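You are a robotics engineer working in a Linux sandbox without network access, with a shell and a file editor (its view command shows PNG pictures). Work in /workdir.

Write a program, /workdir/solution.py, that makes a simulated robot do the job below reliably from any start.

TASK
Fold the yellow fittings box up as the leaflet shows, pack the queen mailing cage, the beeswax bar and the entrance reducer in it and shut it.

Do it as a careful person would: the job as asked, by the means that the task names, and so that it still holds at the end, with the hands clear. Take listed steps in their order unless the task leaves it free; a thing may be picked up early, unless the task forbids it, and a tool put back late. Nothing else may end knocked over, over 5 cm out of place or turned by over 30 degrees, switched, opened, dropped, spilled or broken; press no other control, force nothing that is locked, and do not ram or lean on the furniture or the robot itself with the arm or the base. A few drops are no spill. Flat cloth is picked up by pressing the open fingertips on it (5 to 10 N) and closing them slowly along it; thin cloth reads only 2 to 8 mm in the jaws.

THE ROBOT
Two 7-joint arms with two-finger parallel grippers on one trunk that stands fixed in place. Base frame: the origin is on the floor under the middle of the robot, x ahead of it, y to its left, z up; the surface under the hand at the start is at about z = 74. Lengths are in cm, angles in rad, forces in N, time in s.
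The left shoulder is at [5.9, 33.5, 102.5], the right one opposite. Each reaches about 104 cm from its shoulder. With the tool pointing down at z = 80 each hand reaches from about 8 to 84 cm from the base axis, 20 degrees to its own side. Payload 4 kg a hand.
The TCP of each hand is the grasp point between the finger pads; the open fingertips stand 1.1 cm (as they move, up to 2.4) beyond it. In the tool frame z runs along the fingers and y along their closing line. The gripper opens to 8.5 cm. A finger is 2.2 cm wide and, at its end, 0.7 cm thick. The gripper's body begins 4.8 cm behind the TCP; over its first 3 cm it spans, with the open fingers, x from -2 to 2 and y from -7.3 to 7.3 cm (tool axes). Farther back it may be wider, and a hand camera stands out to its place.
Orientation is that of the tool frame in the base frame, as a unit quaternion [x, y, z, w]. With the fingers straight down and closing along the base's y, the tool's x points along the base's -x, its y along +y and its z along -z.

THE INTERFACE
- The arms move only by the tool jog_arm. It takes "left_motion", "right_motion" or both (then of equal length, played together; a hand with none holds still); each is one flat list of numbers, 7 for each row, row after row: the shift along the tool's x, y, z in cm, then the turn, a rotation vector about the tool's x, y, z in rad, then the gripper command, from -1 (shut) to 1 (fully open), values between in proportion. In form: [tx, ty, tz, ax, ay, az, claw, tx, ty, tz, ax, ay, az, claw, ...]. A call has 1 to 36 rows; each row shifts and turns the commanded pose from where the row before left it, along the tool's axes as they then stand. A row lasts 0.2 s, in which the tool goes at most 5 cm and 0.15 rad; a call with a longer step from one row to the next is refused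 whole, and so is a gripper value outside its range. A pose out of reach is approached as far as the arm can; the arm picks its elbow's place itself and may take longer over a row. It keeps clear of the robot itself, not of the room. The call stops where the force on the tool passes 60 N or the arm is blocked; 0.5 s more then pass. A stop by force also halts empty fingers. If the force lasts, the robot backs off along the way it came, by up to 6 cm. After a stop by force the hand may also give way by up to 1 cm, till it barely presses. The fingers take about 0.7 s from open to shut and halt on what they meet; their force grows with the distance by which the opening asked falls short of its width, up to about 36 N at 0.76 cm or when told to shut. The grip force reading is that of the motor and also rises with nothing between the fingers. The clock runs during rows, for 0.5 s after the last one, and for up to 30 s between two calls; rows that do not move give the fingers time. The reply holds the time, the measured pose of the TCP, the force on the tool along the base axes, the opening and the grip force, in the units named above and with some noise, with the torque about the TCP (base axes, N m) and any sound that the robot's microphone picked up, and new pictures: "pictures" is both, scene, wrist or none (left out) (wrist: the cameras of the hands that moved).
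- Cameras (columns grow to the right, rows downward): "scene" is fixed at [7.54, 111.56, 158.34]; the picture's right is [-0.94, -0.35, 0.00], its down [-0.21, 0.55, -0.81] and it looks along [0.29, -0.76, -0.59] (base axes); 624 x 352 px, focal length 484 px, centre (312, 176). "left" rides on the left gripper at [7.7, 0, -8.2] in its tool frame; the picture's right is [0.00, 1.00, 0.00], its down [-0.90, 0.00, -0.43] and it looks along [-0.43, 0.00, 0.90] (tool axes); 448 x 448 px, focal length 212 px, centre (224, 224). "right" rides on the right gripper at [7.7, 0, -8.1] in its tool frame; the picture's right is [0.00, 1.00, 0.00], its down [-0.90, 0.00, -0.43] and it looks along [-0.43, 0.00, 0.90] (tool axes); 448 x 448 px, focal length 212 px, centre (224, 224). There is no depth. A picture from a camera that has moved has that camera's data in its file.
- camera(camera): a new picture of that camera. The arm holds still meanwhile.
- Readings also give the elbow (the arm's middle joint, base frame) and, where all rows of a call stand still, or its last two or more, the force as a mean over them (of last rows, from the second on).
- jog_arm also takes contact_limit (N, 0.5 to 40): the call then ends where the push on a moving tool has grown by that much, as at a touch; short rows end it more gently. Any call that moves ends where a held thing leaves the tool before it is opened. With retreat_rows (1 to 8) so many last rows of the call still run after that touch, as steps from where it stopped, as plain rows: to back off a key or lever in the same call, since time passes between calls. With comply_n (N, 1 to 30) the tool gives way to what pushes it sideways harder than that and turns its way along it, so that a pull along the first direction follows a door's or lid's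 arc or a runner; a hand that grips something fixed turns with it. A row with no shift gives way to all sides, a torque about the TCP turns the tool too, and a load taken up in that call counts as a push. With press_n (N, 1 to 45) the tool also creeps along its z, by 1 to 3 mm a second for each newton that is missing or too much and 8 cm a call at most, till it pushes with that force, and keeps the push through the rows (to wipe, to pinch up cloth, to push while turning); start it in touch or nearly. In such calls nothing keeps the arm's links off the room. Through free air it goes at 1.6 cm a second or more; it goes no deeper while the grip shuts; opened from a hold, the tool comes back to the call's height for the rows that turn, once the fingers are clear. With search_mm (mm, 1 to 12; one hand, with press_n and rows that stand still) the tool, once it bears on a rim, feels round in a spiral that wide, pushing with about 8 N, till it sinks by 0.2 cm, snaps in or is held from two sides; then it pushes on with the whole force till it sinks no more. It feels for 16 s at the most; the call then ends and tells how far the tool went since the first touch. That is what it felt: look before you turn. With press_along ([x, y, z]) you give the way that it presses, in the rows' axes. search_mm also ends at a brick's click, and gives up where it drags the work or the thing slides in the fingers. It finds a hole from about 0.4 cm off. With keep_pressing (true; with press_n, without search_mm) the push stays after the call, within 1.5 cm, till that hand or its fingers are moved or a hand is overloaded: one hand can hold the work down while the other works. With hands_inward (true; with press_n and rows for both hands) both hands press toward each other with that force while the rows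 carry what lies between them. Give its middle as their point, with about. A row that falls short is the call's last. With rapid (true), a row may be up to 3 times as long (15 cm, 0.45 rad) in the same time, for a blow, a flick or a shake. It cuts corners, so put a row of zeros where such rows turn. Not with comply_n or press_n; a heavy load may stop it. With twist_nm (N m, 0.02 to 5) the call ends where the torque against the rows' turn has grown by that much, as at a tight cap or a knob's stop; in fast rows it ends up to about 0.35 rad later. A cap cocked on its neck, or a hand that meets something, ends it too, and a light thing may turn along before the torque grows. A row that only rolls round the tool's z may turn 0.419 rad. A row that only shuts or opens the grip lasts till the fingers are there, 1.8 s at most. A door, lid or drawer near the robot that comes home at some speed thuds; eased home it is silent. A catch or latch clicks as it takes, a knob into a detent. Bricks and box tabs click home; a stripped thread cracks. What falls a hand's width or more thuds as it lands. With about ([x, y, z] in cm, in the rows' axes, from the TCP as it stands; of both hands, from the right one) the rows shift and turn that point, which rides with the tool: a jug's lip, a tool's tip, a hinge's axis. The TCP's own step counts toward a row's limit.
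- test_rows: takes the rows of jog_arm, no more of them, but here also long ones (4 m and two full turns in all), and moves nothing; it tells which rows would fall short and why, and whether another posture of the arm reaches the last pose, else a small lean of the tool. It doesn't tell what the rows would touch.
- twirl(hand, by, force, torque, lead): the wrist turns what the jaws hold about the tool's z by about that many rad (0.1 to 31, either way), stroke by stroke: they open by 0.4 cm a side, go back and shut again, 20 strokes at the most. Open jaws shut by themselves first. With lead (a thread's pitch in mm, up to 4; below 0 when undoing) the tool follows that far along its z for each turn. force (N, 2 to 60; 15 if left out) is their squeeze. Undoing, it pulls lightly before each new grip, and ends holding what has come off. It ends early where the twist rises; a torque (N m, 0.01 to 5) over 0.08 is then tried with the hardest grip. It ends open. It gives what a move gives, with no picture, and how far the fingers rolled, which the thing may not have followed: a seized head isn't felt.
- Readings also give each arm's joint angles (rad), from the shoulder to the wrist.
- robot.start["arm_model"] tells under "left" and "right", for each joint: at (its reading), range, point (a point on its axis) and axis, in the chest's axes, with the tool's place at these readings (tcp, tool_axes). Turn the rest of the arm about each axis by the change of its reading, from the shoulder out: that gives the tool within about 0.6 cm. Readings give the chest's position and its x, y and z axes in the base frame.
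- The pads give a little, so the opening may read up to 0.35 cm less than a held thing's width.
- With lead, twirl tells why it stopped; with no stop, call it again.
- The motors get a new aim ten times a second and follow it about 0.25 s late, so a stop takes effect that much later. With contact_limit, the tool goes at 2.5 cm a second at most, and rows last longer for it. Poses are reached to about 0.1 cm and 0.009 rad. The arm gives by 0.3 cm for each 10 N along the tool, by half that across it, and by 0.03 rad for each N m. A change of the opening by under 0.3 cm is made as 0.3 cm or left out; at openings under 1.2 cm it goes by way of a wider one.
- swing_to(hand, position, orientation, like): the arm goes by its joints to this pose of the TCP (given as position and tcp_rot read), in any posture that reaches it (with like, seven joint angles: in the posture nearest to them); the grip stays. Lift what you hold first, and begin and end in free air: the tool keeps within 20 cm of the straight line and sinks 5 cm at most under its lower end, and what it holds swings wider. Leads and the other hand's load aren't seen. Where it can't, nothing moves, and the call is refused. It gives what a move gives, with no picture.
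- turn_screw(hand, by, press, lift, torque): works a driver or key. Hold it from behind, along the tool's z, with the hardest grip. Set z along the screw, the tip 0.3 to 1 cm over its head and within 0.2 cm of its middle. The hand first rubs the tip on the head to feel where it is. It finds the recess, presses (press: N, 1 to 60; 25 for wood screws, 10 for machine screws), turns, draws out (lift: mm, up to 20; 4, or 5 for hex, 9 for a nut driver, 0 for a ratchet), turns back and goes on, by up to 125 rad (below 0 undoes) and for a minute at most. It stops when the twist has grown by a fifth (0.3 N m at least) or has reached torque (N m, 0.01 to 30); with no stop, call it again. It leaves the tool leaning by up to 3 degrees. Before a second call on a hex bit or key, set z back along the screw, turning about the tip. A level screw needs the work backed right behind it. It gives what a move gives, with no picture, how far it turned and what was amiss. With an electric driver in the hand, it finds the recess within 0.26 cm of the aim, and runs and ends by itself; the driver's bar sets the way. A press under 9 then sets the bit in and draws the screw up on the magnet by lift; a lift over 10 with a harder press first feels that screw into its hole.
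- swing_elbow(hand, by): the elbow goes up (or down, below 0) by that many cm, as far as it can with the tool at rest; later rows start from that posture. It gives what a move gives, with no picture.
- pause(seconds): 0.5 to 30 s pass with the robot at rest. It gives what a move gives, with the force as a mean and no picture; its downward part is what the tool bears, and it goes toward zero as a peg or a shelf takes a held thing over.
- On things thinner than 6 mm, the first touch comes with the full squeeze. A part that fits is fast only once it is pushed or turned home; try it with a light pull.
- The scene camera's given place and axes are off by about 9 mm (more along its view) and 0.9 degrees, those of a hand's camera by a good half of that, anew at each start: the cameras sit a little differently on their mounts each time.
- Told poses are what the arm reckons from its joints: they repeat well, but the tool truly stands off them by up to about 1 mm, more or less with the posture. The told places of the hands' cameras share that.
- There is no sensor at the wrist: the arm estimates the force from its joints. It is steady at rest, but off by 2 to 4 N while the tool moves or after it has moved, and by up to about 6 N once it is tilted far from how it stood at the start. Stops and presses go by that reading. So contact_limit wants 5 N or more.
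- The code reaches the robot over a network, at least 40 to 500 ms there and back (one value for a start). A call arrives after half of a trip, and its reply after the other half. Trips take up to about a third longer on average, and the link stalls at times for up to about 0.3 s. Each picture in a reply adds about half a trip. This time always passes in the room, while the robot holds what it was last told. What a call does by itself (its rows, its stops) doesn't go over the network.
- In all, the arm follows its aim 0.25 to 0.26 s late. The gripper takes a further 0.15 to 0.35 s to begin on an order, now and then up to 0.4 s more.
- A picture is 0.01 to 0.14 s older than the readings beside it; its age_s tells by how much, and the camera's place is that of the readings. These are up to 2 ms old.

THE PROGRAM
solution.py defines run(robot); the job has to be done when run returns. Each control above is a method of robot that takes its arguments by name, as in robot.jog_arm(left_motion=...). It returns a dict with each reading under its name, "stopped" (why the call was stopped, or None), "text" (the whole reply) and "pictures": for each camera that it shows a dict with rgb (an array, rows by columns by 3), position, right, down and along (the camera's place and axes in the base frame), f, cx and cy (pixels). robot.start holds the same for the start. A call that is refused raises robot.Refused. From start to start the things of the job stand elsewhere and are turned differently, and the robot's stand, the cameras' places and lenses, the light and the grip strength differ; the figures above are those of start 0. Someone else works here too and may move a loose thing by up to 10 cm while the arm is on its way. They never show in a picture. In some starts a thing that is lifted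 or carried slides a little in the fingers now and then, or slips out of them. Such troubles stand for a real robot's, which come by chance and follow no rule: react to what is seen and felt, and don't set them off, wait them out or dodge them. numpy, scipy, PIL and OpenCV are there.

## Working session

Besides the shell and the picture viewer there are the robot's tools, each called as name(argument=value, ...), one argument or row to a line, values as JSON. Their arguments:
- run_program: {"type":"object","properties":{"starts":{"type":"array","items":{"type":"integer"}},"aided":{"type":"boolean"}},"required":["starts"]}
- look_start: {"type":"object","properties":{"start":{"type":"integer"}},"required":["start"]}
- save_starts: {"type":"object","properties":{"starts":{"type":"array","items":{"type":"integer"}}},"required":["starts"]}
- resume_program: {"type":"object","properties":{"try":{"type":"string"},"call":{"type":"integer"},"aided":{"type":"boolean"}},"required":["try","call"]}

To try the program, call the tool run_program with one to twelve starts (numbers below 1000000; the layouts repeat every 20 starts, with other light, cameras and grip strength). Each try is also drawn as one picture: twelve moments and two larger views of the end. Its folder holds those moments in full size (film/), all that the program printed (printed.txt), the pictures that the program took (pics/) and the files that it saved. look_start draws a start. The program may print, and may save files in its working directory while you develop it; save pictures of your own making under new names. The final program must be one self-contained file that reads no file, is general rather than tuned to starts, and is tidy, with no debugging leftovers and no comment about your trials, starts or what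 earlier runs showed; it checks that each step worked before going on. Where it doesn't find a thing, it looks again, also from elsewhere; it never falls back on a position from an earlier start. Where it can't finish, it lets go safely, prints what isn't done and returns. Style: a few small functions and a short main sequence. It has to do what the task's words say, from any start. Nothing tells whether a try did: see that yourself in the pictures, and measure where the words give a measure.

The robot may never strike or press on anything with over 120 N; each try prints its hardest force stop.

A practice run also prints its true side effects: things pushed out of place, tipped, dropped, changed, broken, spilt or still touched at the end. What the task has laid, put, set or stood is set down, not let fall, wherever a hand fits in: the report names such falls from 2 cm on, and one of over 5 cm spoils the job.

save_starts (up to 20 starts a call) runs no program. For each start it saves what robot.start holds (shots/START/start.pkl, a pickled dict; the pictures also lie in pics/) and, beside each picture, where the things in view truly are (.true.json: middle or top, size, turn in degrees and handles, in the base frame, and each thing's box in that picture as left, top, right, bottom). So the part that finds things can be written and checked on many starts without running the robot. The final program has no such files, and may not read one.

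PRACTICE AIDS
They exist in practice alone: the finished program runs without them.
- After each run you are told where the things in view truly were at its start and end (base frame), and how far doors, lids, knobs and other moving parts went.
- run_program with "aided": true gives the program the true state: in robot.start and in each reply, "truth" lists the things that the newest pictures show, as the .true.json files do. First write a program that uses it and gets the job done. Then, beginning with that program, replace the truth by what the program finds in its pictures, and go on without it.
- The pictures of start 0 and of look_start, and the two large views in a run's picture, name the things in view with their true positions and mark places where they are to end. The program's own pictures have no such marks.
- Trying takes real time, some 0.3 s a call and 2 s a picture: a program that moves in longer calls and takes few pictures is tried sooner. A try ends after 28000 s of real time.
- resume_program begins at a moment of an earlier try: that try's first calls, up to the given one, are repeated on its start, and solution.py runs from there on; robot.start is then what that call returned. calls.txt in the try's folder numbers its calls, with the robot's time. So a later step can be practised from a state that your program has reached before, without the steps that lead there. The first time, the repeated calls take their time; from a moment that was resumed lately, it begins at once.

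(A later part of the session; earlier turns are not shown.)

```bash
cd /workdir; cat dev/mk3; wc -l dev/src/*.py; cat dev/src/g_rest.py
```

```text
#!/bin/bash
# mk3 [first] [last] [verbose panels] [state file]: dev build with logging; "mk3 final" builds the clean one
cd /workdir/dev/src; cat a_head.py b_model.py c_box.py d_arm.py f_steps.py g_rest.py h_main.py | grep -v "DEBUG" > /workdir/solution.py
if [ "$1" != final ]; then cat z_dev.py >> /workdir/solution.py
echo "FIRST=${1:-None}; LAST=${2:-None}; VERBOSE=${3:-None}" >> /workdir/solution.py
[ -n "$4" ] && python3 -c "print('STATE=',open('/workdir/$4','rb').read())" >> /workdir/solution.py; fi
python3 -m py_compile /workdir/solution.py
   39 dev/src/a_head.py
  173 dev/src/b_model.py
  167 dev/src/c_box.py
  184 dev/src/d_arm.py
  320 dev/src/f_steps.py
  223 dev/src/g_rest.py
   92 dev/src/h_main.py
   43 dev/src/z_aid.py
  100 dev/src/z_dev.py
 1341 total
# ---------------------------------------------------------------- carrying the things

def look_around(job):
    """Views of the table and of the box from the right hand, one after the other."""
    arm = job.right
    x, y, _ = job.box.place
    for tip, lean in (((44, -8, 17), 0), ((54, -9, 17), -15), ((x + 3, y - 6, 17), 0), ((38, -18, 17), 0),
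                      ((54, -20, 17), -15), ((x - 12, y - 8, 20), 0), ((x + 10, y - 8, 20), -10)):
        arm.travel(arm.over(tip, 0, (lean, 0), 8.5), 17)
        yield arm.view()


def grasp_pose(arm, place, z, opening):
    """Across a thing that lies at place, within the wrist's range, and leaning off the leaflet if the camera faces it."""
    most = np.degrees(np.arctan2(*(place[:2] - arm.shoulder[:2])[::-1])) - 8
    yaw = most - (most - place[2]) % 180
    return arm.over((*place[:2], z), yaw, np.interp(yaw, [-120, -90], [14, 0]) * np.array([cos(yaw), sin(yaw)]), opening)


def close_in(job, thing):
    """Bring the open hand over a thing, following it if it has moved. Gives its place and the last view."""
    arm, place = job.right, thing.place
    for _ in range(4):
        aimed = place
        arm.travel(grasp_pose(arm, aimed, 8, thing.kind.width + 2.2), 9)
        view = arm.view()
        places = [seen.place for seen in job.unpacked(view, thing.kind)]
        if not places:
            raise Trouble("the thing is no longer where it was")
        place = min(places, key=lambda seen: np.linalg.norm((seen - aimed)[:2]))
        if np.linalg.norm((place - aimed)[:2]) < 1.5:
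            return place, view
    raise Trouble("the thing keeps moving")


def pick_up(job, thing):
    """Grip a thing where both fingers have room. Gives the poses that bring its middle to a place."""
    arm, kind = job.right, thing.kind
    job.misses.append(thing.place[:2])
    place, view = close_in(job, thing)
    middle, lean = np.array([*place[:2], 0]), arm.aim[4:6].copy()
    yaw = arm.aim[3] + (place[2] - arm.aim[3] + 90) % 180 - 90
    fingers = table_grid((-1.3, 0, 1.3), np.outer([-1, 1], np.add([1.3, 2.2, 3.1], kind.width / 2)).ravel())
    along = max(np.outer([0, 1.2, -1.2, 2.4, -2.4], turn(z=yaw)[:, 0]),
                key=lambda shift: free_table([view], job.box, fingers @ turn(z=yaw).T + middle + shift).sum())
    arm.move([arm.over(middle + along + [0, 0, 6], yaw, lean, kind.width + 2.2)])
    if arm.move([arm.shifted((0, 0, -5.42))], step=0.5, contact_limit=8):
        raise Trouble("a finger came down on something beside the thing")
    if not any(arm.grip(size - 0.6) > size - 0.4 for size in (kind.width, kind.height, 1.0)):
        raise Trouble("the thing is not between the fingers")
    arm.carrying, opening = True, arm.aim[6]
    job.misses.pop()

    def holding(pose, goal, heading):
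        axes = turn(z=heading - yaw)
        return pose(goal + axes @ along, heading, axes[:2, :2] @ lean, opening)

    return holding


def set_down(arm, pose_at):
    if arm.read("grip_width") < arm.aim[6] + 0.2:
        raise Trouble("the thing slipped out of the fingers")
    if not arm.move([pose_at(2)], step=1, contact_limit=8):
        arm.touch(pose_at(-0.2))
    if arm.height() > 1.5:
        arm.rise(7)
        raise Trouble("the thing came down on something else")
    arm.carrying = False
    arm.grip(arm.aim[6] + 1.5)
    arm.rise(9)


def pack(job, kind, lane):
    """Lay the palest thing of a kind that is not yet packed lengthwise in its lane of the box."""
    arm, things = job.right, []
    for view in look_around(job):
        things = max(things, job.worth_trying(view, kind), key=len)
        if len(things) >= (2 if kind is BAR and not job.filled else 1):
            break
    if not things:
        job.misses.clear()
        raise Trouble("the thing is not to be seen")
    holding = pick_up(job, things[0])

    def pose_at(z, v=0.2):
        return holding(arm.at, (lane, v, z), -90)

    hover(job, arm, lambda z: pose_at(z, -16), 4 if in_frame(arm.aim[:2], job.box.place)[1] < -15 else 7)
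    arm.travel(pose_at(7), 7)
    set_down(arm, pose_at)
    job.filled.append(lane)
    return True


# ---------------------------------------------------------------- making room

def in_frame(points, place):
    return (points - place[:2]) @ turn(z=place[2])[:2, :2]


def find_blank(job):
    if job.box.find([job.left.view(), job.right.view()]) > 0.5:
        return True
    job.left.travel(job.left.over((*np.random.uniform([40, 10], [52, 28]), 30), 0, opening=8.5), 24)
    return False


def calibrate(job, arm, stations):
    """Look at the blank from several sides, and fit the camera's true place along with the blank's."""
    views = []
    for u, v, z, yaw in stations:
        arm.travel(arm.at((u, v, z), yaw, opening=8.5), 12)
        views.append(arm.view())

    def solids(values):
        for view in views:
            view.mount = values[3:]
        return job.box.solids(values[:3])

    values = fit(views, solids, [*job.box.place, *arm.mount], np.array([9, 9, 9, *[0.6] * 6]), (4, 4, 4, 2, 1, 1))
    if any(found < 0.6 * expected for expected, found in (agreement([view], solids(values)) for view in views)):
        job.box.find(views[-1:])
        raise Trouble("the views of the blank do not agree")
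    job.box.place, arm.mount = values[:3], values[3:]
    return values[:3]


def choose_work_place(job):
    """A place for the box that leaves the hands room before the leaflet and before what stands to the left."""
    job.left.travel(job.left.over((46, 34, 22), 90, opening=8.5), 18)
    views = [job.left.view()]

    def free_up_to(grid, axis):
        blocked = (~free_table(views, job.box, grid)).sum(axis=1 - axis, keepdims=True) > 1
        return np.where(blocked, grid[..., axis], np.inf).min()

    x = np.clip(free_up_to(table_grid(range(42, 64), range(18, 43)), 0) - 19, 36, 44)
    y = np.clip(free_up_to(table_grid(np.arange(35, x + 14), range(54, 72)), 1) - 50, 8, 20)
    return np.array([x, y, 0])


def survey(job):
    """Learn the cameras' true places and how the two arms' told poses differ, and choose the work place."""
    left, right = job.left, job.right
    for arm in (left, right):
        arm.travel(arm.over((*arm.aim[:2], 24), 20 * arm.sign, opening=8.5), 24)
    square = -job.box.place[2]
    place = calibrate(job, left, ((4, 6, 20, square), (4, 24, 17, square + 25), (0, 17, 4, 90), (-4, 10, 14, 180)))
    job.work_place = choose_work_place(job)
    left.travel(left.over((42, place[1] + 32, 22), 90), 22)
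    gap = calibrate(job, right, ((4, -16, 16, square - 15), (4, 0, 20, square), (0, -12, 4, -90), (-4, -6, 14, -180)))
    gap = (gap - place)[:2]
    if np.linalg.norm(gap) > 0.7:
        return False
    right.offset[:2] += gap
    right.aim, job.box.place = right.measured(), place
    return True


def in_the_way(job, points, margin):
    """Which points the blank passes on its way to the work place, or the hand that folds it there."""
    passed = np.zeros(points.shape[:-1], bool)
    for share in np.linspace(0, 1, 12):
        spots = in_frame(points[..., :2], job.box.place + share * (job.work_place - job.box.place))
        passed |= (abs(spots[..., 0]) < 14 + margin) & (spots[..., 1] > -18 - margin - 3 * (share == 1))
    return passed


def put_aside(job, thing, views):
    """Lay a thing on the freest spot of the table."""
    arm, grid = job.right, table_grid(range(24, 76), range(-40, 10))
    free = free_table(views, job.box, grid) & ~in_the_way(job, grid, 2)
    room = cv2.distanceTransform(np.pad(np.uint8(free), 1), cv2.DIST_L2, 5)
    room = cv2.erode(room, np.ones((int(thing.kind.length) - 1, 1)))[1:-1, 1:-1]
    x, y, _ = grid.reshape(-1, 3)[np.argmax(room * (abs(grid[..., 0] - 49) < 17) * (grid[..., 1] > -29))]
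    holding = pick_up(job, thing)
    arm.travel(holding(arm.over, (x, y, 4), -10), 4)
    set_down(arm, lambda z: holding(arm.over, (x, y, z), -10))


def clear_away(job):
    """Put aside what lies on the blank or in its way."""
    views = list(itertools.islice(look_around(job), 4))
    for view, kind in itertools.product(views, (BAR, REDUCER)):
        for thing in job.worth_trying(view, kind):
            x, y, heading = thing.place
            if in_the_way(job, [x, y] + kind.length * np.outer([-0.5, 0, 0.5], [cos(heading), sin(heading)]), 2).any():
                put_aside(job, thing, views)
                return False
    return True


def slide_blank(job):
    """Draw the blank to the work place with the fingertips of both hands."""
    box, spots = job.box, {job.left: (3, 22), job.right: (-2, -2)}

    def poses(z):
        return {arm: arm.at((*spot, z), 90 * arm.sign, opening=3) for arm, spot in spots.items()}

    job.left.travel(poses(11)[job.left])
    hover(job, job.right, lambda z: poses(z)[job.right])
    if np.all(np.abs(job.work_place - box.place) < [1.0, 1.5, 3.5]):
        job.overview()
        return True
    for arm in spots:
        arm.travel(poses(1.5)[arm])
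        arm.touch(poses(-0.5)[arm])
    start, ways, missing = box.place, [], job.work_place - box.place
    for share in np.linspace(0, 1, 30):
        box.place = start + share * (missing + np.clip(missing, [-1.5, -2, -6], [1.5, 2, 6]))  # the fingers slip
        ways.append(poses(0))
    box.place = job.work_place
    motions = {arm.side + "_motion": as_motion(ways[0][arm], [way[arm] for way in ways[:1] * 5 + ways]) for arm in spots}
    reading = job.robot.jog_arm(**motions, press_n=15)
    for arm in spots:
        arm.reading = reading
        arm.aim = arm.measured()
    for arm in spots:
        arm.rise(11)
    return False
```

```bash
cd /workdir; cat dev/src/a_head.py dev/src/h_main.py dev/src/z_dev.py
```

```text
"""Fold the yellow fittings box as its leaflet shows, pack the three things and shut it.

Lengths are in cm and angles in degrees. The box frame stands on the table under the middle of
the box's floor: u runs across the box, away from the robot, and v along it, toward the lid.
A hand's pose is the vector (x, y, z of the TCP, yaw, lean toward x, lean toward y, opening);
at yaw 0 its camera is on the robot's side, and the lean is the way that its wrist is tipped.
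"""
import collections
import functools
import itertools
import re

import cv2
import numpy as np
from scipy.optimize import least_squares
from scipy.spatial.transform import Rotation

TABLE = 74.0
NEAR, FAR = -1, 1
FRONT, BACK = -1, 1
NAMES = {NEAR: "near", FAR: "far"}


class Trouble(Exception):
    """A step did not go as it should."""


def sin(angle):
    return np.sin(np.radians(angle))


def cos(angle):
    return np.cos(np.radians(angle))


def turn(x=0.0, y=0.0, z=0.0):
    return Rotation.from_rotvec([x, y, z], degrees=True).as_matrix()


# ---------------------------------------------------------------- the job

class Job:
    def __init__(self, robot):
        self.robot, self.box, self.views, self.work_place = robot, Box(), [], None
        self.filled, self.misses = [], []  # the lanes that are packed, and the places of grasps that failed
        self.left, self.right = Arm(robot, "left", self.box), Arm(robot, "right", self.box)

    def look(self):
        self.views = [self.left.view(), self.right.view()]
        self.box.follow(self.views)

    def measure(self, *panels):
        return self.box.measure(self.views, *panels)

    def unpacked(self, view, kind):
        """The things of a kind that a view shows on this side of the lid, but for those laid in the box."""
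        things = [(thing, *in_frame(thing.place[:2], self.box.place)) for thing in find_things(view, kind, self.box)]
        return [thing for thing, u, v in things if v < 8 and all(np.hypot(u - lane, v) > 3 for lane in self.filled)]

    def worth_trying(self, view, kind):
        """As unpacked, but for those that the hand has twice found not to be there."""
        return [thing for thing in self.unpacked(view, kind)
                if sum(np.linalg.norm(thing.place[:2] - place) < 2.5 for place in self.misses) < 2]

    def overview(self, expected=()):
        """Take both hands off the box and look at it from above, expecting these new angles."""
        if self.right.height() < 4 and self.right.aim[6] < 1.3:
            self.right.grip(3.5)
        self.left.rise(22)
        self.right.rise(11)
        stations = (self.right, (6, -14, 22), 0), (self.left, (2, 21, 22), 18)
        for arm, tip, yaw in stations[::1 if self.right.aim[1] > self.box.place[1] + 8 else -1]:
            arm.travel(arm.at(tip, yaw - self.box.place[2], opening=8.5), 22)
        self.box.angles.update(expected)
        self.box.flat = "floor"
        self.look()

    def carry_out(self, tries, step, *details):
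        """Repeat a step till its own check is passed; after a trouble, let go and begin it anew."""
        trouble = None
        for _ in range(tries):
            try:
                if trouble and self.work_place is not None:
                    self.overview()
                trouble = None
                if step(self, *details):
                    return True
            except (Trouble, self.robot.Refused) as error:
                trouble = error
                print(f"{step.__name__}: {trouble}")
                self.let_go()
        return False

    def let_go(self):
        for arm in (self.left, self.right):
            try:
                arm.let_go()
            except (Trouble, self.robot.Refused) as error:
                print(f"letting go: {error}")


STEPS = [
    ("find the blank", 4, find_blank),
    ("survey the table", 3, survey),
    ("clear the blank's way", 10, clear_away),
    ("slide the blank to the work place", 10, slide_blank),
    ("fold up the near side", 4, fold_side, NEAR),
    ("fold up the far side", 4, fold_side, FAR),
    ("fold in the front ears", 4, fold_front_ears),
    ("roll the front wall over and seat its tabs", 4, fold_front),
    ("fold in the back ears", 4, fold_back_ears),
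    ("raise the back wall", 3, raise_back),
    ("lay the lid back", 3, lay_lid_back),
    ("crease the flap", 3, crease, "flap", (0, 26.75), (0, 1), 270, 108),
    ("crease the far wing", 3, crease, "far wing", (8.2, 20.3), (1, 0), 180, 170),
    ("crease the near wing", 3, crease, "near wing", (-8.2, 20.3), (-1, 0), 0, 170),
    ("stand the lid up", 3, raise_back),
    ("pack the queen mailing cage", 8, pack, BAR, -4.6),
    ("pack the beeswax bar", 8, pack, BAR, 4.6),
    ("pack the entrance reducer", 8, pack, REDUCER, 0.0),
    ("shut the lid", 3, shut_lid)]


def run(robot):
    job = Job(robot)
    for number, (_, *step) in enumerate(STEPS):
        if not job.carry_out(*step):
            job.let_go()
            print("Not done: " + "; ".join(name for name, *_ in STEPS[number:]))
            return
    print("The box is folded, packed and shut.")


import pickle, time, sys, traceback
np.set_printoptions(precision=2, suppress=True, linewidth=200)
def log(*a):
    with open('log.txt','a') as f: print(*a,file=f)
print=(lambda P:lambda *a,**k:P(*a,**k) if k else (P(*a),log('  !!',*a)))(print)
TRUE={'left side':'near side','right side':'far side','left front ear':'near front ear','right front ear':'far front ear','left back ear':'near back ear','right back ear':'far back ear','front wall':'front wall','wall top':'wall top','inner wall':'inner wall','back wall':'back wall','lid':'lid','lid flap':'flap','left lid wing':'near wing','right lid wing':'far wing'}
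def short(n): return ''.join(w[0] for w in n.split()).upper() if ' ' in n else n.upper()[:3]
def true_state(truths):
    T={}
    for t in truths: T[t['name'].replace('yellow fittings box','').strip() or 'box']=t
    A=[];B=[]
    for n,q in (('box',(0,0)),('back wall',(0,7.65)),('front wall',(0,-7.65)),('left side',(-8.65,0)),('right side',(8.65,0))):
        if n in T: A.append(q); B.append(T[n]['centre' if n=='box' else 'pivot'][:2])
    place=None
    if len(A)>2:
        A=np.array(A,float);B=np.array(B); a=A-A.mean(0); c=B-B.mean(0); yaw=np.degrees(np.arctan2((a[:,0]*c[:,1]-a[:,1]*c[:,0]).sum(),(a*c).sum()))
        place=np.array([*(B.mean(0)-turn(z=yaw)[:2,:2]@A.mean(0)),yaw])
    return place,{TRUE[n]:T[n]['now'] for n in T if n in TRUE},T
class Spy:
    def __init__(s,robot): s._r=robot; s.start=robot.start; s.Refused=robot.Refused; s.n=0; s.truth={}; s.fresh=[]; s.elbow=99; s.t=0; s.k=0
    def __getattr__(s,name):
        def call(**k):
            verbose=VERBOSE and VERBOSE[0] in JOB.stage
            if verbose and name=='jog_arm': k['pictures']='both'
            r=getattr(s._r,name)(**k); s.n+=1; s.t=r.get('time_s',s.t); box=JOB.box
            for t in r.get('truth') or []: s.truth[t['name']]=t; s.fresh.append(t)
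            if name=='jog_arm' and box.place is not None:
                h='left' if 'left_motion' in k else 'right'; Q=Rotation.from_quat(r[h+'_tcp_rot']).as_matrix(); B=turn(z=box.place[2])
                tip=B.T@(r[h+'_position']+Q[:,2]*finger_length(r[h+'_grip_width'])-[*box.place[:2],74])
                line='%d %s %s tip %s F %s w %.2f %s'%(s.n,sys._getframe(2).f_code.co_name,h[0],tip,np.round(B.T@r[h+'_force']),r[h+'_grip_width'],'touch' if r['stopped'] else '')
                if verbose:
                    p,a,_=true_state(r.get('truth') or []); log('     ',line,'' if p is None else B[:2,:2].T@(p-box.place)[:2],' '.join('%s=%.0f'%(short(n),v) for n,v in a.items() if n in VERBOSE))
                with open('moves.txt','a') as f: print(line,r[h+'_elbow'],r[h+'_joint angles'],file=f)
                s.elbow=min(s.elbow,r['right_elbow'][1]+38)
                if r['stopped'] and 'as was asked' not in r['stopped'] and 'held thing' not in r['stopped']: log('   %d STOP'%s.n,r['stopped'][:200])
                if 'heard' in r['text']: log('   %d'%s.n,re.search('heard.*',r['text'])[0])
            return r
        return call
def wrap(owner,name):
    def deco(f):
        old=owner[name] if isinstance(owner,dict) else getattr(owner,name); new=lambda *a,**k:f(old,*a,**k)
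        owner.__setitem__(name,new) if isinstance(owner,dict) else setattr(owner,name,new)
    return deco
def dump(kind,views,**k):
    R=JOB.robot; R.k+=1; b=JOB.box
    pickle.dump(dict(kind=kind,stage=JOB.stage,pics=[{**v.picture,'rgb':cv2.imencode('.png',v.picture['rgb'])[1]} for v in views],opening=[v.opening for v in views],mounts=[v.mount for v in views],truth=R.fresh,known=dict(R.truth),place=b.place,angles=dict(b.angles),flat=b.flat,n=R.n,**k),open('d%03d.pkl'%R.k,'wb'))
@wrap(View,'__init__')
def _(old,s,p,o,*a): old(s,p,o,*a); s.opening=o
@wrap(Box,'settle')
def _(old,s,*a,**k): q=old(s,*a,**k); s.q=q if len(a)>1 else max(q,getattr(s,'q',0)); return q
@wrap(Box,'find')
def _(old,s,views): q=old(s,views); log('   wide search',s.place,'q %.2f'%q); return q
@wrap(Box,'follow')
def _(old,s,views):
    R=JOB.robot; dump('look',views); was=s.place; s.q=0
    try: old(s,views)
    finally:
        P=true_state(R.fresh)[0]; e=np.zeros(3) if P is None or s.flat=='lid' else s.place-P; JOB.err.append(e)
        if (abs(e)>[.3,.3,.8]).any() or s.q<.5: log('  %d look%d'%(R.n,R.k),s.place,'moved',s.place-was,'err',e,'q %.2f'%s.q)
@wrap(Job,'look')
def _(old,s): s.robot.fresh=[]; old(s)
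@wrap(Box,'measure')
def _(old,s,views,*panels):
    R=JOB.robot; r=old(s,views,*panels); A=true_state(R.fresh)[1]
    JOB.line+=' '+','.join('%s=%.0f'%(short(p),s.angles[p])+('/%.0f'%A[p] if p in A else '') for p in panels)+'(%d q%.2f)'%(R.k,s.q); return r
@wrap(globals(),'find_things')
def _(old,view,kind,box):
    ts=old(view,kind,box); K=JOB.robot.truth
    if not hasattr(view,'dumped'): dump('find',[view]); view.dumped=JOB.robot.k
    JOB.line+=' %d:'%view.dumped
    for t in ts:
        e,n=min([(np.hypot(*(t.place[:2]-K[n]['centre'][:2])),n) for n in K if n[:3] in ('que','bee','ent')] or [(99,'?')])
        JOB.line+=n[0]+('%.1f'%e if e<1 else '!%.0f,%.0f'%tuple(t.place[:2]))
    return ts
@wrap(globals(),'fit')
def _(old,views,*a):
    x=old(views,*a)
    if len(views)>2: dump('survey',views); P=true_state(JOB.robot.fresh)[0]; log('   calib',x[:3],'err',None if P is None else x[:3]-P,x[3:],[round(float(f/e),2) for e,f in (agreement([v],a[0](x)) for v in views)])
    return x
def run(robot):
    global JOB
    job=JOB=Job(Spy(robot)); R=job.robot; job.err=[np.zeros(3)]; job.stage=''; on=FIRST is None
    if not on:
        st=pickle.loads(STATE); job.box.place,job.box.angles,job.left.mount,job.right.mount,job.work_place,job.filled,job.right.offset=st; job.right.aim=job.right.measured()
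    for name,tries,step,*details in STEPS:
        on|=FIRST is not None and FIRST in name
        if not on: continue
        pickle.dump((job.box.place,job.box.angles,job.left.mount,job.right.mount,job.work_place,job.filled,job.right.offset),open('state_%d.pk'%R.n,'wb'))
        def traced(j,*d):
            j.line=''; j.stage=name; n=R.n; r='TROUBLE'; R.elbow=99
            try: r=step(j,*d); return r
            finally: log('%d %s:%s%s%s'%(n,name[:22],j.line,'' if r is not False and r!='TROUBLE' and r else ' => %s'%r,' ELBOW %.0f'%R.elbow if R.elbow<-3 else ''))
        traced.__name__=step.__name__; job.stage=name
        if not job.carry_out(tries,traced,*details): job.let_go(); log('FAILED',name); break
        if step is survey: log('   work',job.work_place,job.right.offset)
        if LAST and LAST in name: break
    else: log('DONE')
    log('t %.0f'%R.t,'rms',np.sqrt(np.mean(np.square(job.err),0)))
```

```bash
cd /workdir; cat dev/src/d_arm.py dev/src/c_box.py
```

```text
# ---------------------------------------------------------------- the arms

DOWN = np.diag([-1.0, 1.0, -1.0])
WRIST = 33.3
SWIVEL = {"left": -0.8, "right": -0.35}


def attitude(yaw, lean_x, lean_y):
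    return turn(-lean_y, lean_x) @ turn(z=yaw) @ DOWN


def finger_length(opening):
    """How far the fingertips stand beyond the TCP."""
    return np.interp(opening, [2.1, 4.24, 6.44, 7.5, 8.52], [2.39, 2.23, 1.76, 1.45, 1.07])


def in_steps(start, way, step, twist=8.0):
    """The poses of the rows that lead from start through the poses of a way."""
    rows = []
    for goal in way:
        change = goal - start
        angle = abs(change[3]) + np.hypot(*change[4:6])
        count = int(max(np.linalg.norm(change[:3]) / step, angle / twist)) + 1
        rows += [np.append((start + change * k / count)[:6], goal[6]) for k in range(1, count + 1)]
        start = goal
    return rows


def as_motion(start, rows):
    """Poses as the flat list of steps that jog_arm takes."""
    motion = []
    for row in rows:
        axes = attitude(*start[3:6])
        motion += [*axes.T @ (row - start)[:3],
                   *Rotation.from_matrix(axes.T @ attitude(*row[3:6])).as_rotvec(),
                   np.clip(row[6] / 4.26 - 1, -1, 1)]
        start = row
    return [float(value) for value in motion]


class Arm:
    def __init__(self, robot, side, box):
        self.robot, self.side, self.box = robot, side, box
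        self.sign = 1 if side == "left" else -1
        self.shoulder = np.add(robot.start["arm_model"][side]["point"][1], robot.start["chest position"])
        self.reading, self.carrying, self.clicks = robot.start, False, 0
        self.mount, self.offset = np.zeros(6), np.zeros(3)  # the errors of its camera's place and of its told poses
        roll = np.degrees(self.read("joint angles")[6])
        self.aim = np.array([0, 0, 0, self.sign * (160 - roll), 0, 0, self.read("grip_width")])
        self.aim = self.measured()

    def read(self, name):
        return np.array(self.reading[f"{self.side}_{name}"])

    def view(self):
        picture = self.robot.camera(camera=self.side)["pictures"][self.side]
        return View({**picture, "position": picture["position"] - self.offset}, self.read("grip_width"), self.mount)

    def measured(self):
        """The pose that the hand has, with the opening last asked for."""
        axes = Rotation.from_quat(self.read("tcp_rot")).as_matrix()
        lean = -np.degrees(axes[:2, 2]) / np.sinc(np.arccos(min(1, -axes[2, 2])) / np.pi)
        rest = attitude(self.aim[3], *lean).T @ axes
        yaw = self.aim[3] - np.degrees(np.arctan2(rest[1, 0], rest[0, 0]))
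        return np.array([*self.read("position") - self.offset, yaw, *lean, self.aim[6]])

    def height(self):
        """The fingertips' height over the table."""
        pose = self.measured()
        return pose[2] + attitude(*pose[3:6])[2, 2] * finger_length(self.read("grip_width")) - TABLE

    def over(self, tip, yaw, lean=(0, 0), opening=0.0, off=(0, 0)):
        """The pose that brings the point off of the fingertips to tip, given in the base frame.

        The hand leans a little more or less where its wrist would be too near to the
        shoulder or too far from it.
        """
        tip, lean = np.add(tip, [0, 0, TABLE]), np.array(lean, float)
        for _ in range(3):
            arm = tip - WRIST * attitude(0, *lean)[:, 2] - self.shoulder
            span = np.linalg.norm(arm)
            excess = span - np.clip(span, 25.5, 71.5)
            lean -= np.degrees(excess / WRIST) * arm[:2] / np.linalg.norm(arm[:2])
        tcp = tip - attitude(yaw, *lean) @ [*off, finger_length(opening)]
        return np.array([*tcp, yaw, *lean, opening])

    def at(self, tip, yaw, lean=(0, 0), opening=0.0, off=(0, 0)):
        """As over, but in the box frame."""
        x, y, heading = self.box.place
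        axes = turn(z=heading)
        return self.over(axes @ tip + [x, y, 0], yaw + heading, axes[:2, :2] @ lean, opening, off)

    def move(self, way, step=4.0, twist=8.0, **options):
        """Go through the poses of a way. Tells whether a touch that was asked for ended it."""
        rows = in_steps(self.aim, way, step, twist)
        while rows:
            motion = {self.side + "_motion": as_motion(self.aim, rows[:36])}
            self.reading = self.robot.jog_arm(**motion, **options)
            self.clicks += self.reading["text"].count("click")
            why = self.reading["stopped"] or re.search(r".*out of reach.*|$", self.reading["text"])[0]
            done = int(re.search(r"row (\d+)|$", why)[1] or 36)
            self.aim, rows = rows[:done][-1], rows[done:]
            if "as was asked" in why:
                self.aim = np.append(self.measured()[:3], self.aim[3:])
                return True
            if why or "press_n" in options:
                goal, self.aim = self.aim, self.measured()
            if re.search(r"short by 0\.[0-5] cm and 0\.0", why):
                continue
            if "held thing left" in why and not self.carrying:
                rows = in_steps(self.aim, [goal] + rows, step, twist)
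            elif why:
                raise Trouble(why)
        return False

    def shifted(self, shift=(0, 0, 0), opening=None):
        return np.array([*self.aim[:3] + shift, *self.aim[3:6], self.aim[6] if opening is None else opening])

    def grip(self, opening):
        self.move([self.shifted(opening=opening)] * 5)
        return self.read("grip_width")

    def touch(self, goal):
        return self.move([goal], step=0.25, contact_limit=5)

    def press(self, force):
        """Press straight down, and keep pressing till the hand moves again."""
        down = [float(value) for value in -attitude(*self.aim[3:6])[2]]
        self.move([self.aim] * 8, press_n=force, keep_pressing=True, press_along=down)

    def rise(self, height):
        """Lift the fingertips straight up to at least that height, easing off a press first."""
        for _ in range(2):
            up = height - self.height()
            if up > 0.5:
                self.aim = self.measured()
                tip = self.aim[:3] + attitude(*self.aim[3:6])[:, 2] * finger_length(self.aim[6])
                top = self.over((*tip[:2], height), self.aim[3], self.aim[4:6], self.aim[6])
                self.move([self.shifted((0, 0, min(up, z))) for z in (0.5, 1.0, 2.0)] + [top])
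                self.aim = self.measured()

    def relax(self):
        """Swing the elbow back to its usual side, where it is clear of the other arm and of the room."""
        joints = self.read("joint angles")
        missing = SWIVEL[self.side] - joints[2]
        if abs(missing) > 0.3 and not self.carrying:
            joints[2] = np.clip(joints[2] + 2 * missing, -3, 3)
            self.reading = self.robot.swing_to(hand=self.side, position=self.read("position").tolist(),
                                               orientation=self.read("tcp_rot").tolist(), like=joints.tolist())
            self.aim = self.measured()

    def let_go(self):
        """Put down what the hand holds, open it a little and draw it back, unwinding a wrist that is at its end."""
        self.aim, holding = self.measured(), self.carrying and self.read("grip_width") > self.aim[6] + 0.2
        self.carrying = False
        if holding:
            self.touch(self.shifted((0, 0, -self.height())))
        roll, back = self.read("joint angles")[6], np.zeros(7)
        back[3] = self.sign * np.degrees(roll - np.clip(roll, -2.8, 2.8))
        if self.height() < 15:
            self.grip(min(self.read("grip_width") + 1.5, 8.5))
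            back[:3] = -8 * attitude(*self.aim[3:6])[:, 2]
        self.move([self.aim + share * back for share in (0.12, 0.25, 1)], step=1)

    def travel(self, goal, height=11.0):
        """Go up to a clear height, across, and down to goal."""
        self.rise(height)
        above = goal.copy()
        above[2] = max(goal[2], TABLE + height + finger_length(goal[6]))
        self.move([above])
        if height > 10:
            self.relax()
        if np.linalg.norm(goal - self.aim) > 0.15 and self.move([goal], step=1, contact_limit=12):
            raise Trouble(f"the {self.side} hand met something on its way down")
        for allowed in (0.2, 0.25, 0.5):
            error = self.measured() - goal
            if np.linalg.norm(error[:3]) < allowed and np.linalg.norm(error[3:6]) < 6 * allowed:
                self.aim[:3] += error[:3] / 2
                return
            self.aim = self.measured()
            self.move([goal])
        raise Trouble(f"the {self.side} hand does not get to its place")


# ---------------------------------------------------------------- finding the box and the things

def tints(view):
    """How much redder, bluer and brighter than the green table each pixel is, as logarithms."""
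    red, green, blue = cv2.split(np.log(cv2.GaussianBlur(view.rgb, (0, 0), 0.8) + 4))
    red, blue = red - green, blue - green
    table = (view.clear > 0) & (red < 0.04) & (red > -0.25) & (blue < -0.08) & (green > 3.5)
    return [part - np.median(np.append(part[table], [usual] * 999))
            for part, usual in ((red, -0.08), (blue, -0.22), (green, 4.5))]


def table_mask(view):
    red, blue, bright = tints(view)
    alike = ramp(abs(red), 0.14, 0.1) * ramp(abs(blue + 0.05), 0.3, 0.2) * ramp(abs(bright + 0.4), 1.1, 0.9)
    return alike * (view.rgb[..., 0] < 240)


def card_mask(view):
    red, blue, _ = tints(view)
    return np.maximum(ramp(red - blue, 0.4, 0.8), 0.5 * (view.rgb[..., 0] > 245))


def bar_mask(view, painted):
    """The cage and the wax: redder than the table or, before the box, unlike the card around them."""
    red, blue, _ = tints(view)
    colours, card = np.uint8(np.clip(80 * np.dstack([red, -blue, red]) + 40, 0, 255)), painted > 100
    around = np.where(card[..., None], colours, np.median(np.vstack([colours[card], [0, 0, 0]]), axis=0))
    around = cv2.resize(cv2.medianBlur(np.uint8(around[::4, ::4]), 35), card.shape)
    unlike = ramp(np.linalg.norm(colours.astype(float) - around, axis=2), 12, 24)
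    on_box = cv2.dilate(painted, np.ones((5, 5))) > 0
    warm = np.maximum(ramp(red, 0.04, 0.12), ramp(view.rgb[..., 0], 200, 235))
    return warm * np.where(on_box, unlike * cv2.erode(np.uint8(card), np.ones((5, 5))), 1)


def reducer_mask(view, painted):
    return ramp(tints(view)[0], -0.12, -0.28)


Kind = collections.namedtuple("Kind", "length width height mask")
Thing = collections.namedtuple("Thing", "warmth kind place")
BAR, REDUCER = Kind(8.3, 3.3, 1.85, bar_mask), Kind(11.0, 1.9, 1.9, reducer_mask)


def table_grid(xs, ys):
    return np.stack(np.broadcast_arrays(np.array(xs, float)[:, None], np.array(ys), TABLE), axis=-1)


def best_place(views, masks, points, weights, grid, headings):
    """The score and the place (x, y, heading) at which weighted points fall best on the masks."""
    grid, best = grid.reshape(-1, 1, 3), (-np.inf, None)
    for heading in headings:
        scores = sum(pick(mask * view.clear, view.project(grid + points @ turn(z=heading).T)) @ weights
                     for view, mask in zip(views, masks))
        if scores.max() > best[0]:
            best = scores.max(), np.array([*grid[scores.argmax(), 0, :2], heading])
    return best


def fit_thing(view, kind, place):
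    """The share of its edges that is seen, the place and the shape of a thing, lying flat or on its side."""
    tries = []
    for across, up in {(kind.width, kind.height), (kind.height, kind.width)}:
        def solids(at):
            corners = both_halves((kind.length / 2, -across / 2), (kind.length / 2, across / 2))
            return [slab(corners, up, turn(z=at[2]), [*at[:2], TABLE], (0.9, 1))]

        fitted = fit([view], solids, place, np.array([2, 2, 15]))
        expected, found = agreement([view], solids(fitted))
        tries.append((found / max(expected, 100), fitted, view.paint(solids(fitted))[::2, ::2] > 0))
    return max(tries, key=lambda one: one[0])


def sharpness(view, shape):
    """The share of a shape's outline along which the picture has a sharp edge, as a shadow has not."""
    steps = cv2.morphologyEx(cv2.GaussianBlur(view.rgb, (0, 0), 1), cv2.MORPH_GRADIENT, np.ones((3, 3))).max(axis=2)
    outline = cv2.Canny(np.uint8(255 * shape), 50, 50) * view.clear > 0
    return np.mean(np.append(ramp(cv2.dilate(steps, np.ones((5, 5))), 10, 20)[outline], 0))


def find_things(view, kind, box):
    """The things of a kind that a view shows, the palest first."""
    painted, (red, blue, _) = view.paint(box.solids())[::2, ::2], tints(view)
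    mask = kind.mask(view, painted).astype(np.float32)
    signs = mask - np.maximum(table_mask(view), painted > 0) * (1 - mask)
    ring = np.array([(x, y, 0) for x in np.linspace(-0.5, 0.5, 7) for y in (-0.5, 0.5)] + [(-0.5, 0, 0), (0.5, 0, 0)])
    points = np.vstack([ring * [kind.length - 1.5, kind.width / 3, 0], ring * [kind.length + 3.5, kind.width + 3.5, 0]])
    grid = table_grid(*np.add.outer(view.picture["position"][:2], np.arange(-26, 26, 0.8)))
    view.attend(255 * mask)
    things = []
    for _ in range(3):
        score, place = best_place([view], [signs], points + [0, 0, 1.2], np.repeat([1, -1], len(ring)) / len(ring),
                                  grid, range(0, 180, 12))
        if score < 1:
            break
        share, place, shape = fit_thing(view, kind, place)
        DEBUG.append((score, share, place, sharpness(view, shape)))
        if share > 0.6 and score + share > 2 and sharpness(view, shape) > 0.78:
            things.append(Thing(np.median((red - blue)[shape]), kind, place))
        signs = np.where(cv2.dilate(np.uint8(shape), np.ones((7, 7))), -1, signs).astype(np.float32)
    return sorted(things, key=lambda thing: thing.warmth)


def free_table(views, box, grid):
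    """Which points of a grid some view shows to be bare table or the blank."""
    masks = [np.maximum(table_mask(view), cv2.dilate(view.paint(box.solids())[::2, ::2], np.ones((7, 7))) > 0)
             for view in views]
    return np.max([pick(mask * view.clear, view.project(grid)) for view, mask in zip(views, masks)], axis=0) > 0.5


class Box:
    """Where the box stands and how far its hinges are bent."""

    def __init__(self):
        self.place, self.angles, self.flat = None, {}, "floor"

    def solids(self, place=None, angles=()):
        return box_solids(self.place if place is None else place, {**self.angles, **dict(angles)}, self.flat)

    def find(self, views):
        """Search the whole table for the box."""
        points = []
        for faces, _, _ in self.solids((0, 0, 0)):
            rim, middle = rim_points([(faces, 0, 0)])[0], faces[1].mean(0)
            points += [middle + share * (rim[::int(4 / share)] - middle) - [0, 0, TABLE] for share in (0.4, 0.8)]
        points, masks = np.vstack(points), [card_mask(view) - table_mask(view) for view in views]
        grid, headings = table_grid(np.arange(24, 72, 1.5), np.arange(-12, 48, 1.5)), range(-60, 61, 5)
        for _ in range(2):
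            x, y, heading = self.place = best_place(views, masks, points, np.ones(len(points)), grid, headings)[1]
            grid, headings = table_grid(*np.add.outer([x, y], np.arange(-3, 3, 0.5))), heading + np.arange(-6, 7)
        return self.settle(views, coarse=True)

    def follow(self, views):
        """Bring the place up to date, searching ever more widely while the pictures fit badly."""
        start, tries = self.place, []
        for search, enough in ((self.settle, 0.75), (functools.partial(self.settle, coarse=True), 0.45), (self.find, 0)):
            self.place = start
            tries.append((search(views) - 0.02 * len(tries), *self.place))
            if max(tries)[0] > enough:
                break
        share, *place = max(tries)
        self.place = np.array(place)
        if share < 0.3:
            raise Trouble("the box cannot be made out")

    def measure(self, views, *panels):
        """Try panels at all of their angles and keep those that the pictures bear out best."""
        def score(angles):
            expected, found = agreement(views, self.solids(angles=zip(panels, angles)))
            return found - 0.3 * expected

        spans = [range(-48, 121, 4) if "ear" in panel else range(0, 109, 4) for panel in panels]
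        self.angles.update(zip(panels, max(itertools.product(*spans), key=score)))
        self.settle(views, panels)
        return self.angles[panels[0]]

    def settle(self, views, panels=(), coarse=False):
        """Fit the place and the bent hinges. Tells what share of the box's edges is then seen."""
        names = list(self.angles)
        values = fit(views, lambda trial: self.solids(trial[:3], zip(names, trial[3:])),
                     [*self.place, *self.angles.values()],
                     np.array([1, 1, 2, *[4 if name in panels else 1 for name in names]]), (4, 2, 1, 1)[not coarse:])
        expected, found = agreement(views, self.solids(values[:3], zip(names, values[3:])))
        self.place = values[:3]
        self.angles.update((name, angle) for name, angle in zip(names, values[3:]) if name in panels)
        return found / max(expected, 300)
```

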